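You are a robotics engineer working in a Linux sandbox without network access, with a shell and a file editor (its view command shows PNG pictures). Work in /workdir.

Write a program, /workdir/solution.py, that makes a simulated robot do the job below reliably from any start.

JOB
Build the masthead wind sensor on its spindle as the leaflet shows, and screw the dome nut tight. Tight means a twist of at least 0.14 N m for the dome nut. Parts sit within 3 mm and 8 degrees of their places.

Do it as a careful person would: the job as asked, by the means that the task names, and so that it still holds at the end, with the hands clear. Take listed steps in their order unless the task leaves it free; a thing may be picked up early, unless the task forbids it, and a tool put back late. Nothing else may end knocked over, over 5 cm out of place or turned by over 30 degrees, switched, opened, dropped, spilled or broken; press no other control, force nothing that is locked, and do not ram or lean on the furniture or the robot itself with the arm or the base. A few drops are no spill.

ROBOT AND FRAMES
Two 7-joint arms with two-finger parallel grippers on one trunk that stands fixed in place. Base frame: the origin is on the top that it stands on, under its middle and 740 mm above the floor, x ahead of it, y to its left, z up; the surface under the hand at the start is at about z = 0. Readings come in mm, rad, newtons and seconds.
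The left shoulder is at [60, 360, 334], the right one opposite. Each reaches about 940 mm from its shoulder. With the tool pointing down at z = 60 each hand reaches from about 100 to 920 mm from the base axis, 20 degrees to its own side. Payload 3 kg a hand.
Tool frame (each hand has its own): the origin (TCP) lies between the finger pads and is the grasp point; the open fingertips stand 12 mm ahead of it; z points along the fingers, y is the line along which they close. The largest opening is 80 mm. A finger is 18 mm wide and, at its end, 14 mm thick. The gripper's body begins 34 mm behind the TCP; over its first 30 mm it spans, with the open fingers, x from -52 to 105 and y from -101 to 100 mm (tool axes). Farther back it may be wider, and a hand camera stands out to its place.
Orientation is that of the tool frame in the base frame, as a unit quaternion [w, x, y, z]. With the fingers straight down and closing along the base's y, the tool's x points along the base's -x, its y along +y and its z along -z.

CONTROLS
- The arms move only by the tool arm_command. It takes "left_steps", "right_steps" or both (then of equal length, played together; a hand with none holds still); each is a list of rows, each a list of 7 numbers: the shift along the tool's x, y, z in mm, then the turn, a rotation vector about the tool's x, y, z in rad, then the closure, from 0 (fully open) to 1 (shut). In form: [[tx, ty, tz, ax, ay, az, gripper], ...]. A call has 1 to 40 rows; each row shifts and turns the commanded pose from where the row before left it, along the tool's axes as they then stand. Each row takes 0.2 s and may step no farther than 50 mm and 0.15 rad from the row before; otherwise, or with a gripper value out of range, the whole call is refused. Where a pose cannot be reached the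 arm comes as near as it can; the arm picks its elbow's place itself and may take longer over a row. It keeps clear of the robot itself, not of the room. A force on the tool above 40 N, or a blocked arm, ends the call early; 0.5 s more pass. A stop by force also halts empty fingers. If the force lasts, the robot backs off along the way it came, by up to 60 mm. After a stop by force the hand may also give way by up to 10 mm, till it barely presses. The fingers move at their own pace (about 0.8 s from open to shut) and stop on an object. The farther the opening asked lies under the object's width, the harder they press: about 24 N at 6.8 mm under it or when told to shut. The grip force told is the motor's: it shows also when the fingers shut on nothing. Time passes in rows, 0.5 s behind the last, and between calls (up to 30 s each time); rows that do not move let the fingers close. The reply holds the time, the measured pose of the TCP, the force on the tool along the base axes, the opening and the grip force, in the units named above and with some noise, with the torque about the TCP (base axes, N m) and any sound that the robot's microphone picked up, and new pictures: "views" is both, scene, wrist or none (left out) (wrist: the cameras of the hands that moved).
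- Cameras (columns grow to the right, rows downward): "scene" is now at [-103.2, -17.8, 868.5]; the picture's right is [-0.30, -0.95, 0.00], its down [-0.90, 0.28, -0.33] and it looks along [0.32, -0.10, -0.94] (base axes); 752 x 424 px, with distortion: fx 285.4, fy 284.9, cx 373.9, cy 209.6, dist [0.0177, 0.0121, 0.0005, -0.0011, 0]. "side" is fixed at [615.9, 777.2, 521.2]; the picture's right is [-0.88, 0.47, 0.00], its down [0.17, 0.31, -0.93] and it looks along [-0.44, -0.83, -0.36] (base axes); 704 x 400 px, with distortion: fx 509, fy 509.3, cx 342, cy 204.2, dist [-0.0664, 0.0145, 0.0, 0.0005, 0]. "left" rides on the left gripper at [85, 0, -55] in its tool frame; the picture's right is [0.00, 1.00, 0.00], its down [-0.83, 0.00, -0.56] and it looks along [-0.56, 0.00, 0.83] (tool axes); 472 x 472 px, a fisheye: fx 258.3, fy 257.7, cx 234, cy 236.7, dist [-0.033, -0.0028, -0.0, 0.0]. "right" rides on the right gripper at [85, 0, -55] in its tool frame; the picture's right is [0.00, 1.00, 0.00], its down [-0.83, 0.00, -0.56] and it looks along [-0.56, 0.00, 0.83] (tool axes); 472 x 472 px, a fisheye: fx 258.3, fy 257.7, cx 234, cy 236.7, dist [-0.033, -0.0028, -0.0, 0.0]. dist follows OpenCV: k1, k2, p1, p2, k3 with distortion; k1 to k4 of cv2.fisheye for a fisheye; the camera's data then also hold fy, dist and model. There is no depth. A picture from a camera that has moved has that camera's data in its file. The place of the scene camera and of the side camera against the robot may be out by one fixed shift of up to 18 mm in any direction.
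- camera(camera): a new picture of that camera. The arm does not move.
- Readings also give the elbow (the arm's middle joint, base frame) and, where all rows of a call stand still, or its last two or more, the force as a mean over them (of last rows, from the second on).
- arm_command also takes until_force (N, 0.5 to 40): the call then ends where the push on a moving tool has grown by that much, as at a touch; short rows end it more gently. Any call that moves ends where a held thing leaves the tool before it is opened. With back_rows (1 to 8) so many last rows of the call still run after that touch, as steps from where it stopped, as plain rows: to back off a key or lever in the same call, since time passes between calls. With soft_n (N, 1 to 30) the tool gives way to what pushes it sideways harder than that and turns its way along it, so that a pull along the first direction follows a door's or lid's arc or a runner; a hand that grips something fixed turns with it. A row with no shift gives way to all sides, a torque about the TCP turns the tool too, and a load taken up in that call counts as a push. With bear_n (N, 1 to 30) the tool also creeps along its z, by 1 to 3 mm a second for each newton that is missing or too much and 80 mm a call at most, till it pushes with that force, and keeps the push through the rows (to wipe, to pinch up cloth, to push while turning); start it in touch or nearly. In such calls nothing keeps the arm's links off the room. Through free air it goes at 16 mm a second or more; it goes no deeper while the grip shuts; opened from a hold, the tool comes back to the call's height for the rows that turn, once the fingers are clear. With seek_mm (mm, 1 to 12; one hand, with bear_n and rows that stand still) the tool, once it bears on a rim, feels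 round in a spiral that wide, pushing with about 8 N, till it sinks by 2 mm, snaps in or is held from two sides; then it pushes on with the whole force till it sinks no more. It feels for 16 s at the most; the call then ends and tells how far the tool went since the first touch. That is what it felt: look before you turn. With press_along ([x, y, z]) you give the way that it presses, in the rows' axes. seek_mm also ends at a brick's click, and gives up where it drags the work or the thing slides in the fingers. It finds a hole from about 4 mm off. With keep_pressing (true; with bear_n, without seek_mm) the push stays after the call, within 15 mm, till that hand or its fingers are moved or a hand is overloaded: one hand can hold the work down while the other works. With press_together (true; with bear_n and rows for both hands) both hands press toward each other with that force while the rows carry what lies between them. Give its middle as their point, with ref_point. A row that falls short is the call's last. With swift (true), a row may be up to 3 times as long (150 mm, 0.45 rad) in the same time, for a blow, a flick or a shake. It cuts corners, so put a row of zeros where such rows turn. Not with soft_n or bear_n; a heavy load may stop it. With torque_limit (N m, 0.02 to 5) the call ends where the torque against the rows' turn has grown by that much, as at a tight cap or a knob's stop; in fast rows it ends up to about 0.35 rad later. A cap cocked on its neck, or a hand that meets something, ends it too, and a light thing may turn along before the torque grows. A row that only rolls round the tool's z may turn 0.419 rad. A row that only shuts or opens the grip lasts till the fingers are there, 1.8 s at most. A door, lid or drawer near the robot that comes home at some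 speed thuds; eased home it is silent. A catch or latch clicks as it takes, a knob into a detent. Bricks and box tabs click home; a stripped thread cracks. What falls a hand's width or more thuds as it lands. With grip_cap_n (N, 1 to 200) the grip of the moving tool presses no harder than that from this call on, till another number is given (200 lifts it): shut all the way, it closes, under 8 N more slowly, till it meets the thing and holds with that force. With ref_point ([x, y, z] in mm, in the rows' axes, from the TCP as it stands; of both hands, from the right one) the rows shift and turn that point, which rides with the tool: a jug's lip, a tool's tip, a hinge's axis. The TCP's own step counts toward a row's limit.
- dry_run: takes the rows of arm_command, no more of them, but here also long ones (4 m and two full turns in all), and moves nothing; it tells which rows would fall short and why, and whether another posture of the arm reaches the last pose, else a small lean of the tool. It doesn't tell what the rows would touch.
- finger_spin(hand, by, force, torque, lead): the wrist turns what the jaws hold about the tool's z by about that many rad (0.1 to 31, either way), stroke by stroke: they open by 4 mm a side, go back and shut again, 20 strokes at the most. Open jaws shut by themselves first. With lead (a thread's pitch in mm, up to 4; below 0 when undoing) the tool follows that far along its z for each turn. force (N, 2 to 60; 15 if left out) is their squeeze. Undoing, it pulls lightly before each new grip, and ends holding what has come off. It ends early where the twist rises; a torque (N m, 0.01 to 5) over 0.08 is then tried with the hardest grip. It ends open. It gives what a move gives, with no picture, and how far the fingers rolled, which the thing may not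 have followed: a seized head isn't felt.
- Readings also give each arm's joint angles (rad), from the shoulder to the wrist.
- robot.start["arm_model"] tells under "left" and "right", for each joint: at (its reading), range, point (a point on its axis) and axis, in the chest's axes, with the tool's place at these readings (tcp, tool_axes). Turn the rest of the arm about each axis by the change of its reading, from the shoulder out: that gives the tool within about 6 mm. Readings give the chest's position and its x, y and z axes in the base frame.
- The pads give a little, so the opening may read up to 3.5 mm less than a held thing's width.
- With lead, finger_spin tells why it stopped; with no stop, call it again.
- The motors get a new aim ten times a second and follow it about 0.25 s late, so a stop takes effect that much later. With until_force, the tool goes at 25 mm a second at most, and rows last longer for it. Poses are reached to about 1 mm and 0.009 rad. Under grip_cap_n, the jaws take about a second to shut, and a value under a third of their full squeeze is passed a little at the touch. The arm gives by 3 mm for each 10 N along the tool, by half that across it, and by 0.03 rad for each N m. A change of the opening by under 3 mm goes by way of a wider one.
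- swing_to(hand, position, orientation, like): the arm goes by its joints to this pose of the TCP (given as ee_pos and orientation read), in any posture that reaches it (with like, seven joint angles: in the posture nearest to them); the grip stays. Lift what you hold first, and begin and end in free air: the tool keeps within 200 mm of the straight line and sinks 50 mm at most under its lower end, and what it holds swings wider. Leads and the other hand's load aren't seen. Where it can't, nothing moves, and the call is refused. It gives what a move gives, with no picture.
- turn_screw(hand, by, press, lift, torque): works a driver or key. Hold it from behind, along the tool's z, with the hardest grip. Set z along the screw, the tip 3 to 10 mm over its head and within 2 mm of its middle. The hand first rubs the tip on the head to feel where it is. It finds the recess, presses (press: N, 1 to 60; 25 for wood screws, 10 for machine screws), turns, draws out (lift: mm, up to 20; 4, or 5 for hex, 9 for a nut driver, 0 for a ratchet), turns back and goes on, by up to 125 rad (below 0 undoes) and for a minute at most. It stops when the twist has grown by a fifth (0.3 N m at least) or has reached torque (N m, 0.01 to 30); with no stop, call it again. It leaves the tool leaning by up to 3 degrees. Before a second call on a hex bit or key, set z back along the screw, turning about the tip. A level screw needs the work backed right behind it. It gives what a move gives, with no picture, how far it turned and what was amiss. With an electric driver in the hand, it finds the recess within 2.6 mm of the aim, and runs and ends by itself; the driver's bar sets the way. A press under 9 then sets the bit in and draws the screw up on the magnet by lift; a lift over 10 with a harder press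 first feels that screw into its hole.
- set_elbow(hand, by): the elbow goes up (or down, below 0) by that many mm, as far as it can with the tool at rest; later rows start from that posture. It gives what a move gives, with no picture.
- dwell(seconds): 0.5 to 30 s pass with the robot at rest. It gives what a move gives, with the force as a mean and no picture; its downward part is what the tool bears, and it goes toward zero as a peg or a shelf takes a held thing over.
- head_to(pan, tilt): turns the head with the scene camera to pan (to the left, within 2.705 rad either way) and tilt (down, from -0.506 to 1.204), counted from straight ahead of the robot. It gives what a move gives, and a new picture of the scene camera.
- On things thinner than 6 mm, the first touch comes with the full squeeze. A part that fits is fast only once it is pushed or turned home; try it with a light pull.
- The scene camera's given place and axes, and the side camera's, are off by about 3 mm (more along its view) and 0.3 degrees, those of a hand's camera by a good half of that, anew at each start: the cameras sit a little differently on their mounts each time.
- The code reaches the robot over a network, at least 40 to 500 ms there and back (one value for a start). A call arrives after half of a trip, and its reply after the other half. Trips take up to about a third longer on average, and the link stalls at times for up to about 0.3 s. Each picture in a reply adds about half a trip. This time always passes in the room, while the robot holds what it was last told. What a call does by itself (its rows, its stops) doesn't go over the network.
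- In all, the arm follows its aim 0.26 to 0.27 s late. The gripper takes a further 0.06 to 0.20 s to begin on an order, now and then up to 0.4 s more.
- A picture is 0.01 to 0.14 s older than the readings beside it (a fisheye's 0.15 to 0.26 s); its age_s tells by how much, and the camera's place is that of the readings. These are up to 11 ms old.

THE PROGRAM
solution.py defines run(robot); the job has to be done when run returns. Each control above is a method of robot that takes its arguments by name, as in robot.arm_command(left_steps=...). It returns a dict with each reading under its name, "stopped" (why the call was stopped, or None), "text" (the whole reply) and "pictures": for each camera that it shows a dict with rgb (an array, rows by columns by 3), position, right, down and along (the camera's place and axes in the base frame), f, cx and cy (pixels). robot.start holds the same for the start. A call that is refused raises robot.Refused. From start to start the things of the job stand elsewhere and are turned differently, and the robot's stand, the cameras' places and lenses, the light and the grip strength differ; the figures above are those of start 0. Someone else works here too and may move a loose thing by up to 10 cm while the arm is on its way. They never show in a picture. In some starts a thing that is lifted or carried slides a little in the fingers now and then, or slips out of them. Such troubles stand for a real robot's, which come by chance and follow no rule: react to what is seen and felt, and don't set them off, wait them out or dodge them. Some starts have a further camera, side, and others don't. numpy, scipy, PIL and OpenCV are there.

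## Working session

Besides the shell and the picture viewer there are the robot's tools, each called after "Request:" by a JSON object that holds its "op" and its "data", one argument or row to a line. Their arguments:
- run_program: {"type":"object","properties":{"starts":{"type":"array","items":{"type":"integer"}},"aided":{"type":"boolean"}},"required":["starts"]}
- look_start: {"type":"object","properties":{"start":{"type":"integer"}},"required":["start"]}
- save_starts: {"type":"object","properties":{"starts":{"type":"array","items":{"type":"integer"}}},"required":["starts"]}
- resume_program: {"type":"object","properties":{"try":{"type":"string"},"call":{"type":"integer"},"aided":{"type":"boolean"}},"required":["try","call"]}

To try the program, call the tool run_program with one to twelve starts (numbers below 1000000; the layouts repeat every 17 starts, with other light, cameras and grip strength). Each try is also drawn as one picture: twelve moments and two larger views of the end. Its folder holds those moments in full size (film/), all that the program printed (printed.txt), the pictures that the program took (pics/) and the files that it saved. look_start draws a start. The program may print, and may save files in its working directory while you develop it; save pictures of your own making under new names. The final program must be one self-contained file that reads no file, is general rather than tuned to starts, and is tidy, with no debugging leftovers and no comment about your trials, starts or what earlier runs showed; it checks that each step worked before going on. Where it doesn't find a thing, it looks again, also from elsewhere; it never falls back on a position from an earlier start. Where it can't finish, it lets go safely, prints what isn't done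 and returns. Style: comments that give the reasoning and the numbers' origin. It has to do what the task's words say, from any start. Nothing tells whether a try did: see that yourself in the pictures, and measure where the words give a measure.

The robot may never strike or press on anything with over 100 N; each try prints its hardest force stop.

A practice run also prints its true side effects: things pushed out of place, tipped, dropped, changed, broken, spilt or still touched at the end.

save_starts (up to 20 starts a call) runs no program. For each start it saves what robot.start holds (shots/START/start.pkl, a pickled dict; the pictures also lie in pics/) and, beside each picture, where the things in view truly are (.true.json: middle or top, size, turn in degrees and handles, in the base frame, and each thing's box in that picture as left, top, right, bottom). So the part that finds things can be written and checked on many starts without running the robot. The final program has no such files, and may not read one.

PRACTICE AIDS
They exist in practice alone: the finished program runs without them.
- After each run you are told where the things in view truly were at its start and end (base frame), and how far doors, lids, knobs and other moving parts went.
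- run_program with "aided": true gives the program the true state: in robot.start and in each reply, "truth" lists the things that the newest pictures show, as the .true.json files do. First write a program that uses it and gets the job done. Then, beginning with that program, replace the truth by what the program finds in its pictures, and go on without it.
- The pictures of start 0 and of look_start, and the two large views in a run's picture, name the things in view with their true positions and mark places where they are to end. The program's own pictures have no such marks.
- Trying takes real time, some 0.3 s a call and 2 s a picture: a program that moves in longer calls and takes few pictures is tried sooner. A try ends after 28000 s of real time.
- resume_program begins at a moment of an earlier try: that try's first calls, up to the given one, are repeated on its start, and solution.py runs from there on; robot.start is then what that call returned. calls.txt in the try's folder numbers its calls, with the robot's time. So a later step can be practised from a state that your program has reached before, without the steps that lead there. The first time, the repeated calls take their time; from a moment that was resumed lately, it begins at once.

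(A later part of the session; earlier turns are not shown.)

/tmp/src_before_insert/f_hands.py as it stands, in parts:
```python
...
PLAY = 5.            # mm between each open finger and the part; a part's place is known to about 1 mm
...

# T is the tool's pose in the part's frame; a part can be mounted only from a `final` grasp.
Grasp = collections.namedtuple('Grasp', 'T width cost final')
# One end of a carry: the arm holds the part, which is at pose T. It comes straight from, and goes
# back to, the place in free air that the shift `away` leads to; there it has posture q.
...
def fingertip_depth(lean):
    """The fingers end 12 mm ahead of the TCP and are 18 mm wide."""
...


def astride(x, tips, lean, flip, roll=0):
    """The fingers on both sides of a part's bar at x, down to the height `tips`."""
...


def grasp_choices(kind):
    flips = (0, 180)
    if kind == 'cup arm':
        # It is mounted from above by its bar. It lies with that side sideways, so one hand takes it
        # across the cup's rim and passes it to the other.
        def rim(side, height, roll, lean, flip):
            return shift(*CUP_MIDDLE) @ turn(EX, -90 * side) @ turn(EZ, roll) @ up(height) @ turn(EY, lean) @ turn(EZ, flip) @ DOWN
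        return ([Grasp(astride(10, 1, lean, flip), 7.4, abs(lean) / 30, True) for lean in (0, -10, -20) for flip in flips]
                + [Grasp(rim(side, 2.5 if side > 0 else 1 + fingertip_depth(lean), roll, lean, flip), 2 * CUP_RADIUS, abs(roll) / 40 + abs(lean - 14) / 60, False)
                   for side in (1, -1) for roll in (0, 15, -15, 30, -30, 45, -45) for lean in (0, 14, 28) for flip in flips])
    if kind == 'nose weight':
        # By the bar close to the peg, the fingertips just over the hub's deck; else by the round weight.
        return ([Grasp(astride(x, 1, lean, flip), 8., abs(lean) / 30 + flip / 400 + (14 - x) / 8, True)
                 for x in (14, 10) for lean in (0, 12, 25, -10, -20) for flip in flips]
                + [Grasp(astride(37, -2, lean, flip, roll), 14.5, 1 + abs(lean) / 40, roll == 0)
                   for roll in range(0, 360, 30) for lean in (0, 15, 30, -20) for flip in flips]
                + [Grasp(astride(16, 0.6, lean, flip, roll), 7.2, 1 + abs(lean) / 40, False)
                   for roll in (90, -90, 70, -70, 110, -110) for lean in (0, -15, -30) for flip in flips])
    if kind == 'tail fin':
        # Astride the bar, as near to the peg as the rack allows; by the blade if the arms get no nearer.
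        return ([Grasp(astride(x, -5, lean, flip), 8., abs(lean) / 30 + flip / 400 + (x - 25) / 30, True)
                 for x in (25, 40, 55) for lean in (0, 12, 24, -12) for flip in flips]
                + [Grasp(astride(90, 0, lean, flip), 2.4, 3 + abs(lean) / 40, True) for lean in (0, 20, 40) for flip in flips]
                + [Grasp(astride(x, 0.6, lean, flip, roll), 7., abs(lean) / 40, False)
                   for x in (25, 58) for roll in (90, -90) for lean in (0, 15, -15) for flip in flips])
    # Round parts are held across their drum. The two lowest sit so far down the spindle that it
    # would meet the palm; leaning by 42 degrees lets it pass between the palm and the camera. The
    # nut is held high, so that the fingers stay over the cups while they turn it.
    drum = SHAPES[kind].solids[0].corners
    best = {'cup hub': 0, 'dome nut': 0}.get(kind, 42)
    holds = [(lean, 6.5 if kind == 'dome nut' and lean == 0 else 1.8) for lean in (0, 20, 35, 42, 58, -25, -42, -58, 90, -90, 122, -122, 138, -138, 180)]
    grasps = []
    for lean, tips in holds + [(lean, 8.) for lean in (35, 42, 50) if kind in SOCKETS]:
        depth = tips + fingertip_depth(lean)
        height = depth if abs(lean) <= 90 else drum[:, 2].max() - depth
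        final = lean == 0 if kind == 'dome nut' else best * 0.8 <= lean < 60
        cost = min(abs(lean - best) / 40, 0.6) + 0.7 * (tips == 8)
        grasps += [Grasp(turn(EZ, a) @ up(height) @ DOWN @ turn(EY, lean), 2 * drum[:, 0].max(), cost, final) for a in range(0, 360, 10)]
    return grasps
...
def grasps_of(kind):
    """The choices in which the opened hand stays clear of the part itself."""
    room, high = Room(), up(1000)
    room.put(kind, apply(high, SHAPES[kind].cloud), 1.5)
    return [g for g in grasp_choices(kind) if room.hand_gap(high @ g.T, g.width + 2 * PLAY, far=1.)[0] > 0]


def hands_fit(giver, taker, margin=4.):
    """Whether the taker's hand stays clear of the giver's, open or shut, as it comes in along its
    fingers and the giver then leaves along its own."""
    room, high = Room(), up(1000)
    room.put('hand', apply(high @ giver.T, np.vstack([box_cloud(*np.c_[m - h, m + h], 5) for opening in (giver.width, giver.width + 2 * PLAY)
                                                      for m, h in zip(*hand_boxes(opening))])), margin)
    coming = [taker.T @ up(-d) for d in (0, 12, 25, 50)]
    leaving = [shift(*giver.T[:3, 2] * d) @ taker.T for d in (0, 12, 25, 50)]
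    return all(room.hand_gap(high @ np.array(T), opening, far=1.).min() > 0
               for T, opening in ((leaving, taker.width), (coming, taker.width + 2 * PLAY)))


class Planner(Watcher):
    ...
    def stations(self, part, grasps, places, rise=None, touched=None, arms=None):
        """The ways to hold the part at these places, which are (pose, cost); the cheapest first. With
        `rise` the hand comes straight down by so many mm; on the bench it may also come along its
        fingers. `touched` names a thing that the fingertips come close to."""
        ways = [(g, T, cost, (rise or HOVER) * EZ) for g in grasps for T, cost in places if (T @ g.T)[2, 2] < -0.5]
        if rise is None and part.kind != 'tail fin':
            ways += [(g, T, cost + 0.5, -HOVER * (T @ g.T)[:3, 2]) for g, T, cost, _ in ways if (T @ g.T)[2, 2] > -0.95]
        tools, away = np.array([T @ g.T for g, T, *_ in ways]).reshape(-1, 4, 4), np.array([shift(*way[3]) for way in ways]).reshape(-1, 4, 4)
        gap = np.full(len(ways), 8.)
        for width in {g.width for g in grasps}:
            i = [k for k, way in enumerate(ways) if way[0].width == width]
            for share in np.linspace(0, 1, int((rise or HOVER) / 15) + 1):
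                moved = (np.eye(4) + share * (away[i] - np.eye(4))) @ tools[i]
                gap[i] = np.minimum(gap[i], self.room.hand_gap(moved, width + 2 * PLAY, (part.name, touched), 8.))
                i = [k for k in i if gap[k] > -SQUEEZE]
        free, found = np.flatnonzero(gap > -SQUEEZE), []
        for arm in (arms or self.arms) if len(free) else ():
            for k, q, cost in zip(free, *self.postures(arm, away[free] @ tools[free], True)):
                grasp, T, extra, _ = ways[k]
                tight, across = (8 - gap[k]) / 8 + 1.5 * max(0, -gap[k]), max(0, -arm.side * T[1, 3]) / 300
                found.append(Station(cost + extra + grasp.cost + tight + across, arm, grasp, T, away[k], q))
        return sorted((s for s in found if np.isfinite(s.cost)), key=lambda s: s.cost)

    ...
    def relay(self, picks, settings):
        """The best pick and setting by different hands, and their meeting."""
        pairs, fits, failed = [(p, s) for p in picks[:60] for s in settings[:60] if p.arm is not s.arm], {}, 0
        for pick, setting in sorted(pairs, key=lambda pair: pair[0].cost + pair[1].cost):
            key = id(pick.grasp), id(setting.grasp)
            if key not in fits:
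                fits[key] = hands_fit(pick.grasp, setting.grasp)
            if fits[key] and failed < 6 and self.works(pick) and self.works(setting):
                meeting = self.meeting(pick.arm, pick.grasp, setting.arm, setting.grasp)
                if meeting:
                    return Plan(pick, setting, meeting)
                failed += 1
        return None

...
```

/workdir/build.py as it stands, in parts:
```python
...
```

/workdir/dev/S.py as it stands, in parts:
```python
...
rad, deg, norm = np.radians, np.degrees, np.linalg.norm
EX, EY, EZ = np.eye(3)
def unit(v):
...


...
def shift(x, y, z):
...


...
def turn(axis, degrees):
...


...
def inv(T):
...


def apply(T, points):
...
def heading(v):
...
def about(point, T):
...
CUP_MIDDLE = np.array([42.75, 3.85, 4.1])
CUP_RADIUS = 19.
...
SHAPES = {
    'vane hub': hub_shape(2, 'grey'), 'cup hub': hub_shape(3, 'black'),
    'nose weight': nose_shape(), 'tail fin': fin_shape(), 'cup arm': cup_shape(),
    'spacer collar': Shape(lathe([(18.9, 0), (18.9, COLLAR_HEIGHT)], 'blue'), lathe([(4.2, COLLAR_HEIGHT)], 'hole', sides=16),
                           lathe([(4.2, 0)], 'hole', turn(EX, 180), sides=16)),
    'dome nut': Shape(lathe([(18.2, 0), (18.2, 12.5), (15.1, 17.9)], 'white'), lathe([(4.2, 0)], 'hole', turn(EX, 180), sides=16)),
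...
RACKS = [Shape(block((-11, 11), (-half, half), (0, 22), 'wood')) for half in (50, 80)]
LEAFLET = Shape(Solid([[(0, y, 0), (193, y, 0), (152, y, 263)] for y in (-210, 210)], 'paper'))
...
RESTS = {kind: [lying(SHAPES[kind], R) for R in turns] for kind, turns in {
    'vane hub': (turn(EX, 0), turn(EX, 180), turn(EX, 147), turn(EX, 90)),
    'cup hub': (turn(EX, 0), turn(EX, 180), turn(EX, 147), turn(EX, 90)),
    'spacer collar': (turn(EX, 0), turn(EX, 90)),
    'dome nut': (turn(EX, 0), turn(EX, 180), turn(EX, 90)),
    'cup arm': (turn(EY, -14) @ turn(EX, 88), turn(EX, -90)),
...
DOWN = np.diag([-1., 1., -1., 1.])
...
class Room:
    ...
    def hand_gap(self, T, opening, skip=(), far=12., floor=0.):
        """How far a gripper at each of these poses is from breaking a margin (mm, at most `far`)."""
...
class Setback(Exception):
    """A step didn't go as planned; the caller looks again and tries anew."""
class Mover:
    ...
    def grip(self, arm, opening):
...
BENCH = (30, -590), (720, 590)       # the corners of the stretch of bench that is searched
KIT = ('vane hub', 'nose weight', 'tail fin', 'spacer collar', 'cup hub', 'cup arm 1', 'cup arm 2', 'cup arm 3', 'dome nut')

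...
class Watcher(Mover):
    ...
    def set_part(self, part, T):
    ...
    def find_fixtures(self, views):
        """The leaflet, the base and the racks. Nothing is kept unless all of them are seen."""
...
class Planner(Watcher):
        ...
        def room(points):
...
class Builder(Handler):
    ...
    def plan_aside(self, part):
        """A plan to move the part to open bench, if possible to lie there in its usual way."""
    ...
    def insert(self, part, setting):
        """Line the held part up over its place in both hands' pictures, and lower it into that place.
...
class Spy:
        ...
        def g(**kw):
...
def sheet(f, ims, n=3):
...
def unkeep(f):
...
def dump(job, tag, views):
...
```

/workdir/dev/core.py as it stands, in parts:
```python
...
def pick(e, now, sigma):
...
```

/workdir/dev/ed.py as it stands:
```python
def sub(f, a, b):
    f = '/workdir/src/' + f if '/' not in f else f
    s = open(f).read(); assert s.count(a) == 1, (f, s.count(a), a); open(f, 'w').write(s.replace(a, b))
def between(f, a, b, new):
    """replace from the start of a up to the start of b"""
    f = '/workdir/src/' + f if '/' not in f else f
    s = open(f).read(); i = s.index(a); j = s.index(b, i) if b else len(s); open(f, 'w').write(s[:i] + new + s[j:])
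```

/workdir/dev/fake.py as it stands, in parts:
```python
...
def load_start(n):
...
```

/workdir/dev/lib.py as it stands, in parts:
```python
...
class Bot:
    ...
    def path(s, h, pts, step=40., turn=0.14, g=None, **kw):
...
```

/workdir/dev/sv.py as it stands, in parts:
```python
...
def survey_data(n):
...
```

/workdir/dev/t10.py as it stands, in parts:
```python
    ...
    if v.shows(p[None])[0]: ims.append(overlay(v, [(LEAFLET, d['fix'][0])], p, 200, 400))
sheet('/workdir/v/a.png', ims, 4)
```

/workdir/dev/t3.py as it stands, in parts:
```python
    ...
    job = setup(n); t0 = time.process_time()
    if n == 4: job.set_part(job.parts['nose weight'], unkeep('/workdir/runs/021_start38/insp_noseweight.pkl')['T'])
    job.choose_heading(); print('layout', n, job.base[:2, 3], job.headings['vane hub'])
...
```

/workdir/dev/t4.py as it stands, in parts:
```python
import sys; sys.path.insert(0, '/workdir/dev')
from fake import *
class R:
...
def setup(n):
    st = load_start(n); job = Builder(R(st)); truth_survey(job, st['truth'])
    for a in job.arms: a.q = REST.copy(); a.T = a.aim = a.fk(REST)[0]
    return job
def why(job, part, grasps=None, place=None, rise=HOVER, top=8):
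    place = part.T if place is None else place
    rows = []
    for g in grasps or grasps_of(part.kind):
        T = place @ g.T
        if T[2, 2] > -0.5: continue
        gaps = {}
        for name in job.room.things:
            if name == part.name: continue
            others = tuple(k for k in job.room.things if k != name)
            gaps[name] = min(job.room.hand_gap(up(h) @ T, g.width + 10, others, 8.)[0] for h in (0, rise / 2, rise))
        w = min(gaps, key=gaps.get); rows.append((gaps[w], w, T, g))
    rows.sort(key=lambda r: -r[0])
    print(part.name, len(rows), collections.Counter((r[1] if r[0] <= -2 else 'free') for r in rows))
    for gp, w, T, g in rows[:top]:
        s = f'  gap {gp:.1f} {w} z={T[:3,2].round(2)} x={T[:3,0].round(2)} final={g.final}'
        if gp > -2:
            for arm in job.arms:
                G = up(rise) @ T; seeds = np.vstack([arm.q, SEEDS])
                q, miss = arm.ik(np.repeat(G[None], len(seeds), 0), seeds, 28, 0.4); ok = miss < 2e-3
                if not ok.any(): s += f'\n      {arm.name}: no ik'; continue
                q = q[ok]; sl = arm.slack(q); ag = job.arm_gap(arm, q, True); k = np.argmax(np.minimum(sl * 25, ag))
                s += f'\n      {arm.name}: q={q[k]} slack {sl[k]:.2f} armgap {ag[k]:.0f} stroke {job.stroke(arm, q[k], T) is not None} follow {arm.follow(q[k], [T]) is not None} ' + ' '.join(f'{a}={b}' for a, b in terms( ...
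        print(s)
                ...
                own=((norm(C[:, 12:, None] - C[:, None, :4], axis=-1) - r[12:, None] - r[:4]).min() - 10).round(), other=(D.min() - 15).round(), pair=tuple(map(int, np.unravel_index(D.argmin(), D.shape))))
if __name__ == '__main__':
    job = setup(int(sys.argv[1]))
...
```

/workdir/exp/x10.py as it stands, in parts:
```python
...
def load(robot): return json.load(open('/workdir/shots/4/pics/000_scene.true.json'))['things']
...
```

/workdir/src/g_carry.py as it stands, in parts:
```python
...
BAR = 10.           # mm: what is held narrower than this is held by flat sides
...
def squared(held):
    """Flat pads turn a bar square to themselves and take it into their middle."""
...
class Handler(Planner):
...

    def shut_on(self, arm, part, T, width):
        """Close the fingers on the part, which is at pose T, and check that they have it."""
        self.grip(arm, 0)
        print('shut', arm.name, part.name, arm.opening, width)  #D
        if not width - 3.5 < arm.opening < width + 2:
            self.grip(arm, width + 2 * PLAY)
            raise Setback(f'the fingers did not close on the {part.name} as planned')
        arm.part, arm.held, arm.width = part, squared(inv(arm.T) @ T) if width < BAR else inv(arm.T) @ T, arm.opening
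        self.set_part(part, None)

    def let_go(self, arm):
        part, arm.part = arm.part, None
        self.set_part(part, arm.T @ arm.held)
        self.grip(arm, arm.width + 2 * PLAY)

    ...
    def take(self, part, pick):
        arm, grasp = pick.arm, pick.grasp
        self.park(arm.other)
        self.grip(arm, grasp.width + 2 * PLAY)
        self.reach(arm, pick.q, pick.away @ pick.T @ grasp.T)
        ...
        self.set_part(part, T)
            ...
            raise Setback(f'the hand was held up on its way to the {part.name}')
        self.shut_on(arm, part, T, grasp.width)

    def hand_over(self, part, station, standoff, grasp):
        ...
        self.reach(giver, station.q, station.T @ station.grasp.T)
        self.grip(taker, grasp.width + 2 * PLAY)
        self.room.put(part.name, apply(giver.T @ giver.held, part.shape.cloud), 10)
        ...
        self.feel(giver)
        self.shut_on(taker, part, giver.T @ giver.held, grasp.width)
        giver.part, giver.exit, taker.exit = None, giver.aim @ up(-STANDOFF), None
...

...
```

```bash
cd /workdir && cat > dev/t5.py <<'EOF'
import sys; sys.path.insert(0, '/workdir/dev')
from t4 import *
def draw(job, centre, half=200, s=2.2, extra=()):
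    n = int(2 * half * s); im = np.full((n, n, 3), 255, np.uint8)
    def px(P): return np.c_[n / 2 - (P[:, 1] - centre[1]) * s, n / 2 - (P[:, 0] - centre[0]) * s].astype(int)
    for name, (P, m) in job.room.things.items():
        P = P[np.argsort(P[:, 2])]
        for (u, v), z in zip(px(P), P[:, 2]):
            if z < 300: cv2.circle(im, (u, v), 1, (int(min(255, z * 1.5)), 60, 200 - int(min(200, z))), -1)
        c = px(P[:1] * 0 + P.mean(0))[0]; cv2.putText(im, name, tuple(c + 10), 0, 0.4, (0, 0, 0))
    for P in extra:
        for u, v in px(P): cv2.circle(im, (u, v), 1, (0, 200, 0), -1)
    return im
if __name__ == '__main__':
    ims = []
    for n, name in ((4, 'cup arm 2'), (13, 'nose weight'), (14, 'cup arm 3'), (15, 'spacer collar'), (16, 'cup arm 1'), (4, 'nose weight')):
        job = setup(n)
        if n == 4: job.set_part(job.parts['nose weight'], unkeep('/workdir/runs/021_start38/insp_noseweight.pkl')['T'])
        part = job.parts[name]; print('=== layout', n); why(job, part, top=4); ims.append(draw(job, part.middle, 130, 1.9))
    sheet('/workdir/v/a.png', ims, 3)
EOF
python3 dev/t5.py 2>&1 | cut -c1-220
```

```text
=== layout 4
cup arm 2 42 Counter({'right foot': 26, 'racks': 16})
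  gap -3.1 racks z=[-0.07  0.24 -0.97] x=[ 0.93 -0.34 -0.15] final=False
  gap -3.1 racks z=[-0.07  0.24 -0.97] x=[-0.93  0.34  0.15] final=False
  gap -5.8 racks z=[-0.15  0.01 -0.99] x=[-0.34 -0.94  0.05] final=False
  gap -5.8 racks z=[-0.15  0.01 -0.99] x=[ 0.34  0.94 -0.05] final=False
=== layout 13
nose weight 48 Counter({'left foot': 27, 'stand': 21})
  gap -23.4 left foot z=[ 0.43  0.59 -0.69] x=[0.4  0.56 0.73] final=True
  gap -28.7 left foot z=[ 0.31  0.42 -0.85] x=[0.5  0.69 0.52] final=True
  gap -28.7 left foot z=[ 0.31  0.42 -0.85] x=[-0.5  -0.69 -0.52] final=True
  gap -31.9 left foot z=[ 0.28  0.39 -0.88] x=[0.52 0.71 0.48] final=True
=== layout 14
cup arm 3 42 Counter({'leaflet': 40, 'free': 2})
  gap -1.2 leaflet z=[ 0.37 -0.09 -0.93] x=[ 0.66 -0.68  0.33] final=False
      left: q=[ 0.67  0.32 -0.16  2.47 -1.87  0.06 -1.53] slack 0.57 armgap 55 stroke True follow True pair=(27, 0)
      right: q=[ 0.16  0.72  0.82  2.09 -1.36  0.85 -0.45] slack 0.94 armgap 55 stroke True follow True pair=(15, 1)
  gap -1.2 leaflet z=[ 0.37 -0.09 -0.93] x=[-0.66  0.68 -0.33] final=False
      left: q=[ 1.75  0.57 -0.77  2.48  1.85  0.09 -1.5 ] slack 0.56 armgap 53 stroke True follow True pair=(10, 0)
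      right: q=[ 1.88  0.78 -0.84  2.19  0.49  0.36  1.53] slack 0.55 armgap 15 stroke False follow True pair=(11, 1)
  gap -8.5 leaflet z=[ 0.2   0.08 -0.98] x=[ 0.73 -0.68  0.09] final=False
  gap -8.5 leaflet z=[ 0.2   0.08 -0.98] x=[-0.73  0.68 -0.09] final=False
=== layout 15
spacer collar 288 Counter({'left foot': 217, 'stand': 44, 'tail fin': 13, 'racks': 8, 'free': 6})
  gap 8.0 stand z=[-0.41 -0.08 -0.91] x=[ 0.89  0.17 -0.42] final=False
      left: q=[ 0.44  0.52 -0.75  2.72 -2.57 -0.56 -0.69] slack 0.02 armgap 80 stroke True follow True pair=(1, 0)
      right: q=[ 0.97  1.39  0.83  0.75 -0.44  1.37 -1.92] slack 0.34 armgap -30 stroke False follow True other=-30.0 pair=(12, 1)
  gap 7.1 left foot z=[-0.39 -0.15 -0.91] x=[ 0.85  0.32 -0.42] final=False
      left: q=[ 0.3   0.49 -0.68  2.73 -2.57 -0.55 -0.6 ] slack 0.02 armgap 84 stroke True follow True pair=(1, 0)
      right: no ik
  gap 5.0 left foot z=[-0.36 -0.22 -0.91] x=[ 0.78  0.47 -0.42] final=False
      left: q=[ 0.14  0.47 -0.61  2.73 -2.56 -0.55 -0.51] slack 0.03 armgap 86 stroke True follow True pair=(1, 0)
      right: no ik
  gap 2.9 tail fin z=[-0.32 -0.28 -0.91] x=[ 0.68  0.59 -0.42] final=False
      left: q=[-0.03  0.44 -0.52  2.75 -2.56 -0.53 -0.42] slack 0.05 armgap 88 stroke True follow True pair=(1, 0)
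      right: no ik
=== layout 16
cup arm 1 42 Counter({'leaflet': 40, 'free': 2})
  gap -0.4 stand z=[ 0.35 -0.14 -0.93] x=[ 0.54 -0.77  0.33] final=False
      left: q=[-0.17  0.65  0.73  2.22 -1.61  0.41 -2.18] slack 0.82 armgap 164 stroke True follow True pair=(15, 0)
      right: q=[ 0.06  0.66  0.7   2.09 -1.3   0.77 -0.51] slack 0.95 armgap 50 stroke True follow True pair=(15, 1)
  gap -0.4 stand z=[ 0.35 -0.14 -0.93] x=[-0.54  0.77 -0.33] final=False
      left: q=[ 1.71  0.81 -0.87  2.22  1.55  0.33 -1.31] slack 0.82 armgap 30 stroke False follow True pair=(10, 0)
      right: q=[ 1.7   0.82 -0.86  2.17  0.6   0.37  1.41] slack 0.66 armgap 31 stroke False follow True pair=(10, 1)
  gap -4.7 leaflet z=[ 0.21  0.05 -0.98] x=[-0.61  0.79 -0.09] final=False
  gap -7.0 leaflet z=[ 0.21  0.05 -0.98] x=[ 0.61 -0.79  0.09] final=False
=== layout 4
nose weight 40 Counter({'stand': 22, 'spindle': 10, 'base': 5, 'free': 2, 'cup hub': 1})
  gap -1.9 base z=[ 0.25  0.18 -0.95] x=[-0.79 -0.53 -0.31] final=False
      left: q=[ 2.52  0.46 -1.09  2.76  0.4   0.33  1.64] slack 0.27 armgap 4 stroke False follow True room_low=4.0 pair=(15, 0)
      right: q=[ 2.03  0.42 -0.5   2.61  1.3  -0.06 -0.32] slack 0.43 armgap 16 stroke True follow True pair=(12, 1)
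  gap -1.9 base z=[ 0.25  0.18 -0.95] x=[0.79 0.53 0.31] final=False
      left: q=[-0.22  0.67  1.28  2.65 -1.37  0.98 -0.33] slack 0.38 armgap 62 stroke True follow True pair=(15, 0)
      right: q=[ 0.79  0.29  0.26  2.57 -1.57  0.2  -1.16] slack 0.47 armgap 62 stroke True follow True pair=(28, 1)
  gap -4.6 base z=[ 0.28 -0.39 -0.88] x=[-0.89 -0.44 -0.08] final=False
  gap -4.6 base z=[ 0.28 -0.39 -0.88] x=[0.89 0.44 0.08] final=False
```

View /workdir/v/a.png

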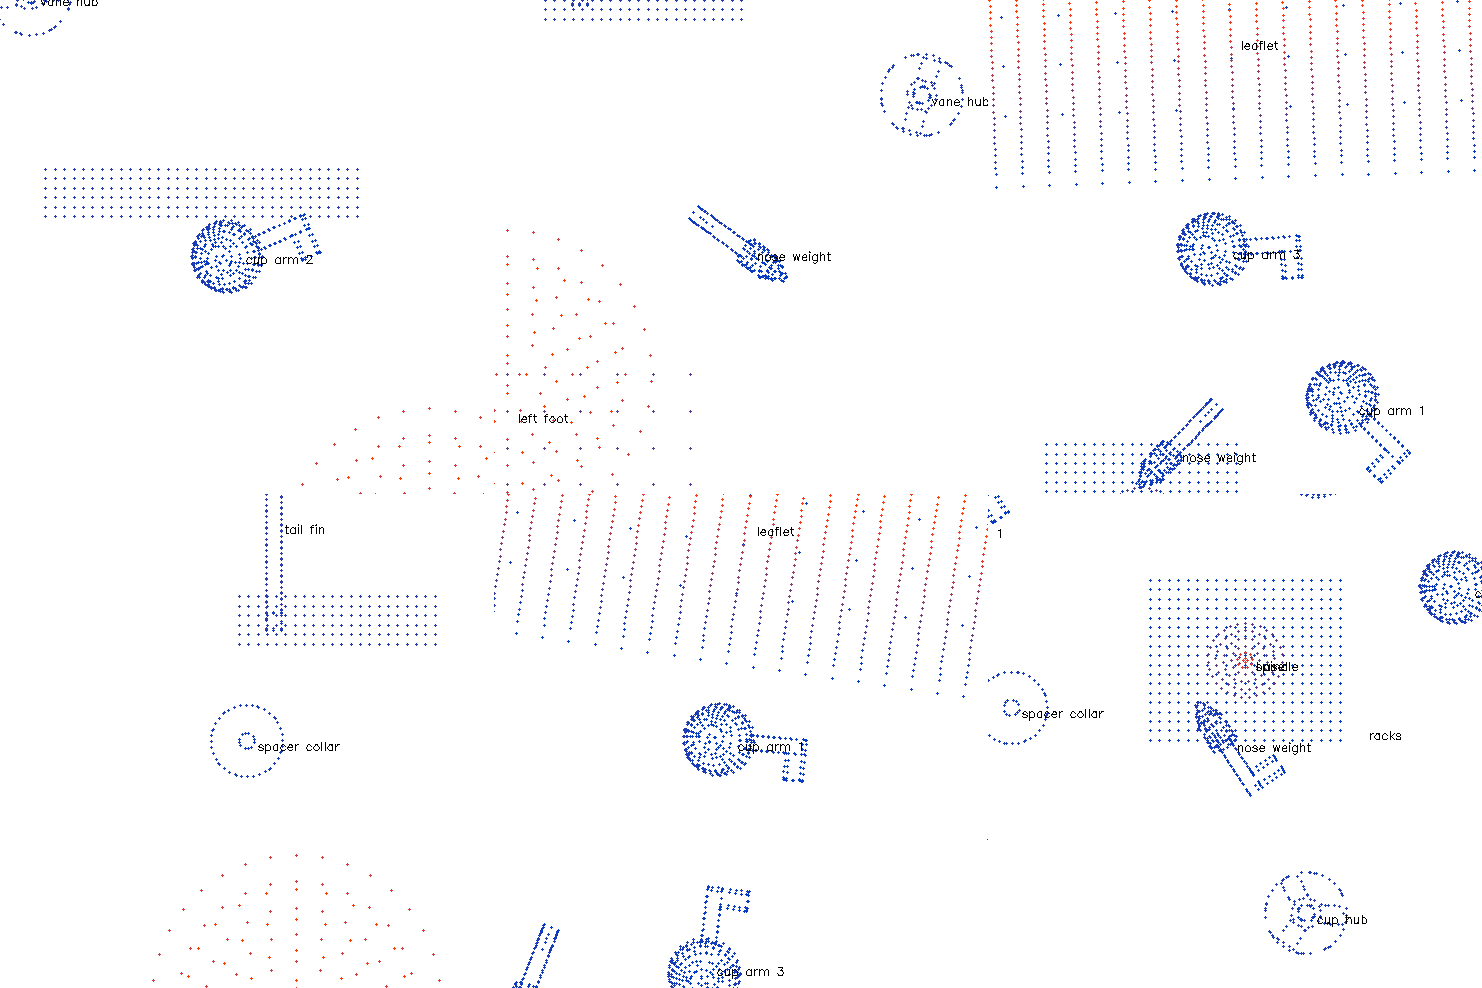

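```bash
cd /workdir && cat dev/sv.py | head -60; cat dev/fake.py | head -30; ls runs/018_start21 runs/021_start38 | head -30
```

```text
import sys; sys.path.insert(0, '/workdir/dev')
from fake import *
import glob
def survey_data(n):
    d = unkeep(glob.glob(f'/workdir/runs/01[89]_start{n + 17}/survey.pkl')[0]); return d['vs'], load_start(n)['truth']
"""kinematic stand-in for the robot, for planning tests"""
import sys; sys.path.insert(0, '/workdir/dev')
from S import *
import json
def load_start(n):
    st = pickle.load(open(f'/workdir/shots/{n}/start.pkl', 'rb'))
    things = {}
    for cam in ('scene', 'side', 'left', 'right'):
        f = f'/workdir/shots/{n}/pics/000_{cam}.true.json'
        if os.path.exists(f):
            for t in json.load(open(f))['things']: things[(t['name'], tuple(t['centre']))] = t
    st['truth'] = list(things.values())
    return st
if __name__ == '__main__':
    for n in range(17):
        st = load_start(n); print(n, len(st['truth']), st['left_ee_pos'], st['right_ee_pos'], st['chest position'], [(t['name'], t['centre'], t['tilt'], t['foot_top_z']) for t in st['truth'] if (t['name'], t['tilt']) not in (('cup arm', 88), ('nose weight', 16), ('nose weight', 17), ('tail fin', 2)) and (t['tilt'] or t['foot_top_z'][0])])
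runs/018_start21:
calls.txt
film
film.png
pics
printed.txt
solution.py
survey.pkl

runs/021_start38:
calls.txt
cup.png
film
film.png
insp_cuparm1.pkl
insp_noseweight.pkl
nos.png
pics
printed.txt
solution.py
```

```bash
cd /workdir && cat > /tmp/mkfix.py <<'EOF'
import sys; sys.path.insert(0, '/workdir/dev')
from sv import *
from t4 import R
out = {}
for n in range(17):
    vs, truth = survey_data(n); job = Builder(R(load_start(n)))
    ok = job.find_fixtures(vs)
    out[n] = (job.base, [T for _, T in job.fixtures], {k: job.room.things[k] for k in ('racks', 'leaflet')})
    print(n, ok, len(vs), job.base[:2, 3].round(), [(T[:2, 3].round(), round(heading(T[:3, 0]))) for _, T in job.fixtures])
pickle.dump(out, open('/workdir/dev/fix.pkl', 'wb'))
EOF
python3 /tmp/mkfix.py && python3 - <<'EOF'
import sys; sys.path.insert(0, '/workdir/dev')
from ed import *
sub('/workdir/dev/t4.py', "    for a in job.arms: a.q", """    base, fix, things = pickle.load(open('/workdir/dev/fix.pkl', 'rb'))[n]
    job.room.things.update(things); job.room.merged = {}; job.fixtures = list(zip([LEAFLET] + RACKS[::-1], fix))
    if n == 4: job.set_part(job.parts['nose weight'], unkeep('/workdir/runs/021_start38/insp_noseweight.pkl')['T'])
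    for a in job.arms: a.q""")
EOF
```

```text
0 True 6 [220. -21.] [(array([374.,  30.]), 2), (array([ 200., -294.]), 0), (array([160., 239.]), 0)]
1 True 6 [319. -22.] [(array([539., -58.]), -9), (array([ 299., -294.]), 0), (array([259., 239.]), 0)]
2 True 6 [320. -19.] [(array([554., -48.]), 4), (array([ 299., -290.]), 0), (array([261., 241.]), 0)]
3 True 6 [319.  79.] [(array([578.,  59.]), -3), (array([ 298., -193.]), 0), (array([260., 340.]), -1)]
4 True 6 [270.  29.] [(array([468., -87.]), -5), (array([ 250., -243.]), 0), (array([211., 290.]), 0)]
5 True 6 [319.  29.] [(array([648., -64.]), -3), (array([ 299., -243.]), 0), (array([260., 289.]), 0)]
6 True 6 [318.  78.] [(array([486.,   3.]), -4), (array([ 298., -191.]), 0), (array([258., 339.]), 0)]
7 True 6 [321.  82.] [(array([528., 146.]), -11), (array([ 301., -190.]), 0), (array([260., 342.]), 0)]
8 True 6 [320. -72.] [(array([ 545., -131.]), -1), (array([ 298., -343.]), 0), (array([261., 188.]), 0)]
9 True 6 [320. -21.] [(array([ 554., -158.]), 10), (array([ 299., -294.]), 0), (array([261., 241.]), -1)]
10 True 6 [320.  80.] [(array([522.,  54.]), -8), (array([ 301., -191.]), 0), (array([259., 339.]), 0)]
11 True 6 [269. -21.] [(array([482.,  98.]), -6), (array([ 251., -294.]), 1), (array([209., 240.]), 0)]
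12 True 6 [270.  28.] [(array([501., -34.]), -7), (array([ 249., -242.]), 0), (array([207., 291.]), 0)]
13 True 6 [318.  30.] [(array([554.,  -0.]), 3), (array([ 301., -243.]), 0), (array([259., 289.]), 0)]
14 True 6 [267. 128.] [(array([455.,  81.]), 2), (array([ 250., -144.]), 0), (array([207., 390.]), 0)]
15 True 6 [321.  79.] [(array([532.,  37.]), -3), (array([ 301., -194.]), 0), (array([262., 341.]), -1)]
16 True 6 [319. -19.] [(array([545.,  15.]), -9), (array([ 299., -292.]), 0), (array([263., 240.]), -1)]
```

```bash
cd /workdir && cat > /tmp/e3.py <<'EOF'
import sys; sys.path.insert(0, '/workdir/dev')
from ed import *
between('f_hands.py', "# T is the tool's pose", "# One end of a carry", '''

class Grasp(collections.namedtuple('Grasp', 'T width cost final skew', defaults=[0])):
    """T is the tool's pose in the part's frame. A part can be mounted only from a `final` grasp.
    With `skew` the fingers come down at a slant to a bar, and turn it by so many degrees as they shut."""

    @property
    def opening(self):
        return self.width / np.cos(rad(self.skew)) + 24 * abs(np.tan(rad(self.skew))) + 2 * PLAY


''')
sub('f_hands.py', '''        return ([Grasp(astride(10, 1, lean, flip), 7.4''', '''
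        # Where there is no room beside the cup, it is taken end to end and moved first.
        def lengthwise(z, lean, flip):
            rest = RESTS[kind][0]
            middle, rear = apply(rest, [CUP_MIDDLE, (-4.4, 3.6, z)])[:, :2]
            front = middle + CUP_RADIUS * unit(middle - rear)
            T = shift(*(front + rear) / 2, 1.5 + fingertip_depth(lean)) @ turn(EZ, heading(front - rear) + 90) @ turn(EY, lean) @ turn(EZ, flip) @ DOWN
            return Grasp(inv(rest) @ T, norm(front - rear), 2 + abs(lean) / 40, False)
        return ([lengthwise(z, lean, flip) for z in (4, -14) for lean in (0, 18, -18) for flip in flips]
                + [Grasp(astride(10, 1, lean, flip), 7.4''')
sub('f_hands.py', """                + [Grasp(astride(37, -2, lean, flip, roll), 14.5, 1 + abs(lean) / 40, roll == 0)
""", """                + [Grasp(about((14, 0, 3.6), turn(RESTS[kind][0][2, :3], skew)) @ astride(14, -2, lean - 16.5, flip), 8., 2 + abs(skew) / 20, False, skew)
                   for skew in (25, -25, 45, -45) for lean in (0, 18, -18, 35, -35) for flip in flips]
                + [Grasp(astride(37, -2, lean, flip, roll), 14.5, 1 + abs(lean) / 40, False)
""")
sub('f_hands.py', "room.hand_gap(high @ g.T, g.width + 2 * PLAY, far=1.)", "room.hand_gap(high @ g.T, g.opening, far=1.)")
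sub('f_hands.py', "for opening in (giver.width, giver.width + 2 * PLAY)", "for opening in (giver.width, giver.opening)")
sub('f_hands.py', "(coming, taker.width + 2 * PLAY)", "(coming, taker.opening)")
sub('f_hands.py', """        for width in {g.width for g in grasps}:
            i = [k for k, way in enumerate(ways) if way[0].width == width]""", """        for opening in {g.opening for g in grasps}:
            i = [k for k, way in enumerate(ways) if way[0].opening == opening]""")
sub('f_hands.py', "self.room.hand_gap(moved, width + 2 * PLAY,", "self.room.hand_gap(moved, opening,")
sub('f_hands.py', "(0, 20, 35, 42, 58, -25, -42, -58,", "(0, 20, 35, 42, 58, -25, -34, -42, -58,")
sub('f_hands.py', "if p.arm is not s.arm], {}, 0", "if p.arm is not s.arm and not p.grasp.skew], {}, 0")
sub('g_carry.py', "        self.grip(arm, grasp.width + 2 * PLAY)", "        self.grip(arm, grasp.opening)")
sub('g_carry.py', "self.grip(taker, grasp.width + 2 * PLAY)", "self.grip(taker, grasp.opening)")
sub('g_carry.py', "self.shut_on(arm, part, T, grasp.width)", "self.shut_on(arm, part, about(goal[:3, 3], turn(EZ, grasp.skew)) @ T, grasp)")
sub('g_carry.py', "self.shut_on(taker, part, giver.T @ giver.held, grasp.width)", "self.shut_on(taker, part, giver.T @ giver.held, grasp)")
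between('g_carry.py', "    def shut_on", "    def let_go", '''    def shut_on(self, arm, part, T, grasp):
        """Close the fingers on the part, which is at pose T, and check that they have it."""
        self.grip(arm, 0)
        print('shut', arm.name, part.name, arm.opening, grasp.width, grasp.skew)  #D
        # The pads give by up to 3.5 mm. Shutting at a slant, they may catch the thick part next to the bar.
        if not grasp.width - 3.5 < arm.opening < grasp.width + (10 if grasp.skew else 2):
            self.grip(arm, grasp.opening)
            raise Setback(f'the fingers did not close on the {part.name} as planned')
        arm.part, arm.held, arm.width = part, squared(inv(arm.T) @ T) if grasp.width < BAR else inv(arm.T) @ T, arm.opening
        self.set_part(part, None)

''')
sub('/workdir/dev/t4.py', "g.width + 10", "g.opening")
sub('/workdir/dev/t4.py', "final={g.final}'", "final={g.final} w={g.width:.0f} skew={g.skew}'")
EOF
python3 /tmp/e3.py && python3 build.py && cat > /tmp/t6.py <<'EOF'
import sys; sys.path.insert(0, '/workdir/dev')
from t4 import *
for k in SHAPES: print(k, len(grasp_choices(k)), len(grasps_of(k)), collections.Counter((round(g.width), g.skew) for g in grasps_of(k)))
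for n, name in ((4, 'cup arm 2'), (13, 'nose weight'), (14, 'cup arm 3'), (15, 'spacer collar'), (16, 'cup arm 1')):
    job = setup(n); part = job.parts[name]; print('=== layout', n)
    if n == 15: job.set_part(job.parts['tail fin'], None)
    why(job, part, top=3)
    plan = job.plan_aside(part); print('ASIDE', plan and (plan.pick.arm.name, plan.pick.cost, plan.pick.grasp.width, plan.pick.grasp.skew, plan.setting.cost, plan.setting.T[:2, 3]))
EOF
python3 /tmp/t6.py 2>&1 | cut -c1-200
```

```text
vane hub 684 684 Counter({(43, 0): 684})
cup hub 684 684 Counter({(43, 0): 684})
nose weight 192 172 Counter({(14, 0): 96, (8, 0): 20, (7, 0): 16, (8, 25): 10, (8, -25): 10, (8, 45): 10, (8, -45): 10})
tail fin 54 50 Counter({(7, 0): 24, (8, 0): 20, (2, 0): 6})
cup arm 102 102 Counter({(38, 0): 84, (65, 0): 6, (68, 0): 6, (7, 0): 6})
spacer collar 576 576 Counter({(38, 0): 576})
dome nut 576 576 Counter({(36, 0): 576})
=== layout 4
cup arm 2 54 Counter({'right foot': 29, 'racks': 20, 'free': 5})
  gap 7.0 racks z=[-0.  0. -1.] x=[1.   0.04 0.  ] final=False w=68 skew=0
      left: q=[ 0.63  0.91  0.78  1.76 -0.84  0.84 -1.29] slack 0.82 armgap -11 stroke False follow True other=-11.0 pair=(15, 0)
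      right: q=[ 0.91  0.15 -0.67  2.92 -2.44 -0.14 -0.5 ] slack 0.12 armgap 29 stroke False follow False pair=(17, 1)
  gap 3.9 racks z=[-0.31 -0.01 -0.95] x=[ 0.95  0.04 -0.31] final=False w=68 skew=0
      left: q=[ 0.57  0.96  0.79  1.72 -0.46  0.83 -1.62] slack 0.77 armgap 26 stroke True follow True pair=(12, 0)
      right: q=[ 0.81  0.4  -0.57  2.7  -2.54 -0.5  -0.38] slack 0.08 armgap 100 stroke True follow True pair=(5, 6)
  gap 1.1 right foot z=[-0.31 -0.01 -0.95] x=[-0.95 -0.04  0.31] final=False w=68 skew=0
      left: q=[ 0.6   0.93  0.76  1.72 -0.41  0.82  1.5 ] slack 0.58 armgap 23 stroke True follow True pair=(12, 0)
      right: no ik
ASIDE ('left', np.float64(4.734934789054962), np.float64(67.99427841234808), 0, np.float64(3.837909734257925), array([499.14, 265.71]))
=== layout 13
nose weight 88 Counter({'left foot': 65, 'stand': 22, 'free': 1})
  gap -1.6 left foot z=[-0.05  0.31 -0.95] x=[ 0.15 -0.94 -0.31] final=False w=8 skew=45
      left: no ik
      right: q=[ 0.39  0.99  0.99  2.06 -1.42  0.57  0.58] slack 0.74 armgap 16 stroke True follow True pair=(15, 1)
  gap -4.1 stand z=[-0.09  0.57 -0.82] x=[ 0.13 -0.81 -0.57] final=False w=8 skew=45
  gap -12.3 left foot z=[ 0.11  0.56 -0.82] x=[0.16 0.8  0.57] final=False w=8 skew=25
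ASIDE ('right', np.float64(9.29070858745827), 8.0, 45, np.float64(5.4791376954088955), array([ 451.23, -220.56]))
=== layout 14
cup arm 3 54 Counter({'leaflet': 47, 'free': 6, 'base': 1})
  gap 8.0 stand z=[ 0.31  0.02 -0.95] x=[-0.95 -0.06 -0.31] final=False w=65 skew=0
      left: q=[ 1.82  0.61 -0.83  2.52  1.25  0.16 -0.05] slack 0.52 armgap 38 stroke True follow True pair=(10, 0)
      right: q=[ 1.3   0.53 -0.39  2.27 -0.3   0.19  1.2 ] slack 0.76 armgap 72 stroke True follow True pair=(15, 1)
  gap 8.0 stand z=[ 0.  0. -1.] x=[-0.95  0.3  -0.  ] final=False w=68 skew=0
      left: q=[-1.25 -0.71  2.08  2.45  1.17  0.66 -0.42] slack 0.59 armgap 41 stroke True follow True pair=(10, 0)
      right: q=[ 1.79  0.78 -0.87  2.1   0.95  0.73  0.59] slack 0.94 armgap 33 stroke True follow True pair=(11, 1)
  gap 6.5 leaflet z=[ 0.  0. -1.] x=[-1.   -0.07  0.  ] final=False w=65 skew=0
      left: q=[-1.22 -0.78  2.04  2.43  1.22  0.73 -0.08] slack 0.61 armgap 25 stroke True follow True pair=(10, 0)
      right: q=[ 1.74  0.76 -0.83  2.09  0.9   0.71  0.24] slack 0.95 armgap 43 stroke True follow True pair=(11, 1)
ASIDE ('right', np.float64(2.6428068504368083), np.float64(64.68824662014647), 0, np.float64(3.2708287149483035), array([ 541.71, -263.09]))
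=== layout 15
spacer collar 324 Counter({'left foot': 247, 'stand': 58, 'racks': 10, 'free': 9})
  gap 8.0 stand z=[-0.41 -0.08 -0.91] x=[ 0.89  0.17 -0.42] final=False w=38 skew=0
      left: q=[ 0.44  0.52 -0.75  2.72 -2.57 -0.56 -0.69] slack 0.02 armgap 80 stroke True follow True pair=(1, 0)
      right: q=[ 0.97  1.39  0.83  0.75 -0.44  1.37 -1.92] slack 0.34 armgap -30 stroke False follow True other=-30.0 pair=(12, 1)
  gap 7.2 left foot z=[-0.42 -0.01 -0.91] x=[ 0.91  0.02 -0.42] final=False w=38 skew=0
      left: q=[ 0.58  0.54 -0.82  2.73 -2.57 -0.56 -0.8 ] slack 0.02 armgap 76 stroke True follow True pair=(6, 5)
      right: q=[ 0.87  1.34  0.86  0.95 -0.46  1.21 -1.73] slack 0.39 armgap -28 stroke False follow True other=-28.0 pair=(12, 1)
  gap 7.1 left foot z=[-0.39 -0.15 -0.91] x=[ 0.85  0.32 -0.42] final=False w=38 skew=0
      left: q=[ 0.3   0.49 -0.68  2.73 -2.57 -0.55 -0.6 ] slack 0.02 armgap 84 stroke True follow True pair=(1, 0)
      right: no ik
ASIDE ('left', np.float64(3.7516610208705505), np.float64(37.8), 0, np.float64(2.2866407534309907), array([440., 330.]))
=== layout 16
cup arm 1 54 Counter({'leaflet': 44, 'free': 10})
  gap 8.0 stand z=[ 0.  0. -1.] x=[-1.    0.09  0.  ] final=False w=65 skew=0
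      left: q=[ 1.41  0.68 -0.7   2.1   0.76  0.63  0.09] slack 0.94 armgap 168 stroke True follow True pair=(10, 0)
      right: q=[ 1.45  0.71 -0.73  2.08  0.79  0.66  0.26] slack 0.96 armgap 168 stroke True follow True pair=(10, 1)
  gap 8.0 stand z=[ 0.  0. -1.] x=[-0.89  0.45 -0.  ] final=False w=68 skew=0
      left: q=[ 1.36  0.64 -0.64  2.12  0.69  0.59 -0.24] slack 0.91 armgap 73 stroke True follow True pair=(10, 0)
      right: q=[ 1.52  0.74 -0.8   2.08  0.86  0.69  0.6 ] slack 0.95 armgap 168 stroke True follow True pair=(10, 1)
  gap 7.9 cup arm 3 z=[ 0.31 -0.03 -0.95] x=[-0.95  0.08 -0.31] final=False w=65 skew=0
      left: q=[ 1.66  0.79 -0.82  2.2   1.12  0.32 -0.09] slack 0.84 armgap 26 stroke False follow True pair=(10, 0)
      right: q=[ 1.7   0.83 -0.86  2.18  1.    0.37  0.22] slack 0.86 armgap 24 stroke False follow True pair=(10, 1)
ASIDE ('right', np.float64(1.8997993156279973), 38.0, 0, np.float64(2.3462367945422757), array([ 429.15, -272.62]))
```

```bash
cd /workdir && python3 - <<'EOF'
import sys; sys.path.insert(0, '/workdir/dev')
from ed import *
sub('f_hands.py', "for skew in (25, -25, 45, -45) for lean in (0, 18, -18, 35, -35)", "for skew in (25, -25, 50, -50) for lean in (0, 13, -13, 25, -25)")
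EOF
python3 build.py && cat > /tmp/t6.py <<'EOF'
import sys; sys.path.insert(0, '/workdir/dev')
from t4 import *
job = setup(13); why(job, job.parts['nose weight'], top=3)
G = grasps_of('nose weight')
def d(g): return f'(w{g.width} at {g.T[:3,3].round()} z{g.T[:3,2].round(2)} x{g.T[:3,0].round(1)} f{g.final})'
side = [g for g in G if not g.skew and abs(g.T[1, 2]) > 0.6]
upr = [g for g in G if not g.skew and g.T[2, 2] < -0.8]
n = 0
for a in side:
    ok = [b for b in upr if hands_fit(a, b)]
    if ok and a.T[1, 2] < 0: print(d(a), '->', [d(b) for b in ok][:3], len(ok))
EOF
python3 /tmp/t6.py 2>&1 | cut -c1-330
```

```text
nose weight 88 Counter({'left foot': 66, 'stand': 21, 'free': 1})
  gap 6.4 left foot z=[-0.1   0.41 -0.91] x=[ 0.22 -0.88 -0.42] final=False w=8 skew=50
      left: no ik
      right: q=[ 0.46  0.9   0.86  2.08 -1.47  0.32  0.57] slack 0.82 armgap 46 stroke True follow True pair=(14, 1)
  gap -6.6 left foot z=[-0.05  0.22 -0.97] x=[ 0.24 -0.95 -0.22] final=False w=8 skew=50
  gap -16.3 left foot z=[ 0. -0. -1.] x=[ 0.24 -0.97  0.  ] final=False w=8 skew=50
(w14.5 at [37.  6.  0.] z[ 0.   -0.87  0.5 ] x[-1.  0.  0.] fFalse) -> ['(w8.0 at [ 6.  0. 15.] z[ 0.34  0.   -0.94] x[-0.9  0.  -0.3] fTrue)', '(w8.0 at [ 6.  0. 15.] z[ 0.34  0.   -0.94] x[ 0.9 -0.   0.3] fTrue)'] 2
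(w14.5 at [37.  6.  0.] z[ 0.   -0.87  0.5 ] x[1. 0. 0.] fFalse) -> ['(w8.0 at [ 6.  0. 15.] z[ 0.34  0.   -0.94] x[-0.9  0.  -0.3] fTrue)', '(w8.0 at [ 6.  0. 15.] z[ 0.34  0.   -0.94] x[ 0.9 -0.   0.3] fTrue)'] 2
(w14.5 at [39.  7. -1.] z[-0.26 -0.84  0.48] x[-1.   0.2 -0.1] fFalse) -> ['(w8.0 at [12.  0. 14.] z[ 0.17  0.   -0.98] x[-1.   0.  -0.2] fTrue)', '(w8.0 at [12.  0. 14.] z[ 0.17  0.   -0.98] x[ 1.  -0.   0.2] fTrue)', '(w8.0 at [10.  0. 15.] z[ 0.34  0.   -0.94] x[-0.9  0.  -0.3] fTrue)'] 8
(w14.5 at [39.  7. -1.] z[-0.26 -0.84  0.48] x[ 1.  -0.2  0.1] fFalse) -> ['(w8.0 at [12.  0. 14.] z[ 0.17  0.   -0.98] x[-1.   0.  -0.2] fTrue)', '(w8.0 at [12.  0. 14.] z[ 0.17  0.   -0.98] x[ 1.  -0.   0.2] fTrue)', '(w8.0 at [10.  0. 15.] z[ 0.34  0.   -0.94] x[-0.9  0.  -0.3] fTrue)'] 8
(w14.5 at [42.  8. -1.] z[-0.5  -0.75  0.43] x[-0.9  0.4 -0.3] fFalse) -> ['(w8.0 at [14.  0. 13.] z[ 0.  0. -1.] x[-1.  0.  0.] fTrue)', '(w8.0 at [14.  0. 13.] z[ 0.  0. -1.] x[ 1. -0.  0.] fTrue)', '(w8.0 at [12.  0. 14.] z[ 0.17  0.   -0.98] x[-1.   0.  -0.2] fTrue)'] 12
(w14.5 at [42.  8. -1.] z[-0.5  -0.75  0.43] x[ 0.9 -0.4  0.3] fFalse) -> ['(w8.0 at [14.  0. 13.] z[ 0.  0. -1.] x[-1.  0.  0.] fTrue)', '(w8.0 at [14.  0. 13.] z[ 0.  0. -1.] x[ 1. -0.  0.] fTrue)', '(w8.0 at [12.  0. 14.] z[ 0.17  0.   -0.98] x[-1.   0.  -0.2] fTrue)'] 12
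(w14.5 at [39.  8.  4.] z[-0.26 -0.97  0.  ] x[-1.   0.3 -0. ] fFalse) -> ['(w8.0 at [12.  0. 14.] z[ 0.17  0.   -0.98] x[-1.   0.  -0.2] fTrue)', '(w8.0 at [12.  0. 14.] z[ 0.17  0.   -0.98] x[ 1.  -0.   0.2] fTrue)', '(w8.0 at [10.  0. 15.] z[ 0.34  0.   -0.94] x[-0.9  0.  -0.3] fTrue)'] 8
(w14.5 at [39.  8.  4.] z[-0.26 -0.97  0.  ] x[ 1.  -0.3  0. ] fFalse) -> ['(w8.0 at [12.  0. 14.] z[ 0.17  0.   -0.98] x[-1.   0.  -0.2] fTrue)', '(w8.0 at [12.  0. 14.] z[ 0.17  0.   -0.98] x[ 1.  -0.   0.2] fTrue)', '(w8.0 at [10.  0. 15.] z[ 0.34  0.   -0.94] x[-0.9  0.  -0.3] fTrue)'] 8
(w14.5 at [42.  9.  4.] z[-0.5  -0.87  0.  ] x[-0.9  0.5 -0. ] fFalse) -> ['(w8.0 at [12.  0. 14.] z[ 0.17  0.   -0.98] x[-1.   0.  -0.2] fTrue)', '(w8.0 at [12.  0. 14.] z[ 0.17  0.   -0.98] x[ 1.  -0.   0.2] fTrue)', '(w8.0 at [10.  0. 15.] z[ 0.34  0.   -0.94] x[-0.9  0.  -0.3] fTrue)'] 8
(w14.5 at [42.  9.  4.] z[-0.5  -0.87  0.  ] x[ 0.9 -0.5  0. ] fFalse) -> ['(w8.0 at [12.  0. 14.] z[ 0.17  0.   -0.98] x[-1.   0.  -0.2] fTrue)', '(w8.0 at [12.  0. 14.] z[ 0.17  0.   -0.98] x[ 1.  -0.   0.2] fTrue)', '(w8.0 at [10.  0. 15.] z[ 0.34  0.   -0.94] x[-0.9  0.  -0.3] fTrue)'] 8
(w7.2 at [13. 10.  7.] z[ 0.26 -0.91 -0.33] x[-1.  -0.2 -0.1] fFalse) -> ['(w14.5 at [39. -4. 11.] z[-0.26  0.48 -0.84] x[-1.  -0.1  0.2] fFalse)', '(w14.5 at [39. -4. 11.] z[-0.26  0.48 -0.84] x[ 1.   0.1 -0.2] fFalse)'] 2
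(w7.2 at [13. 10.  7.] z[ 0.26 -0.91 -0.33] x[1.  0.2 0.1] fFalse) -> ['(w14.5 at [39. -4. 11.] z[-0.26  0.48 -0.84] x[-1.  -0.1  0.2] fFalse)', '(w14.5 at [39. -4. 11.] z[-0.26  0.48 -0.84] x[ 1.   0.1 -0.2] fFalse)'] 2
```

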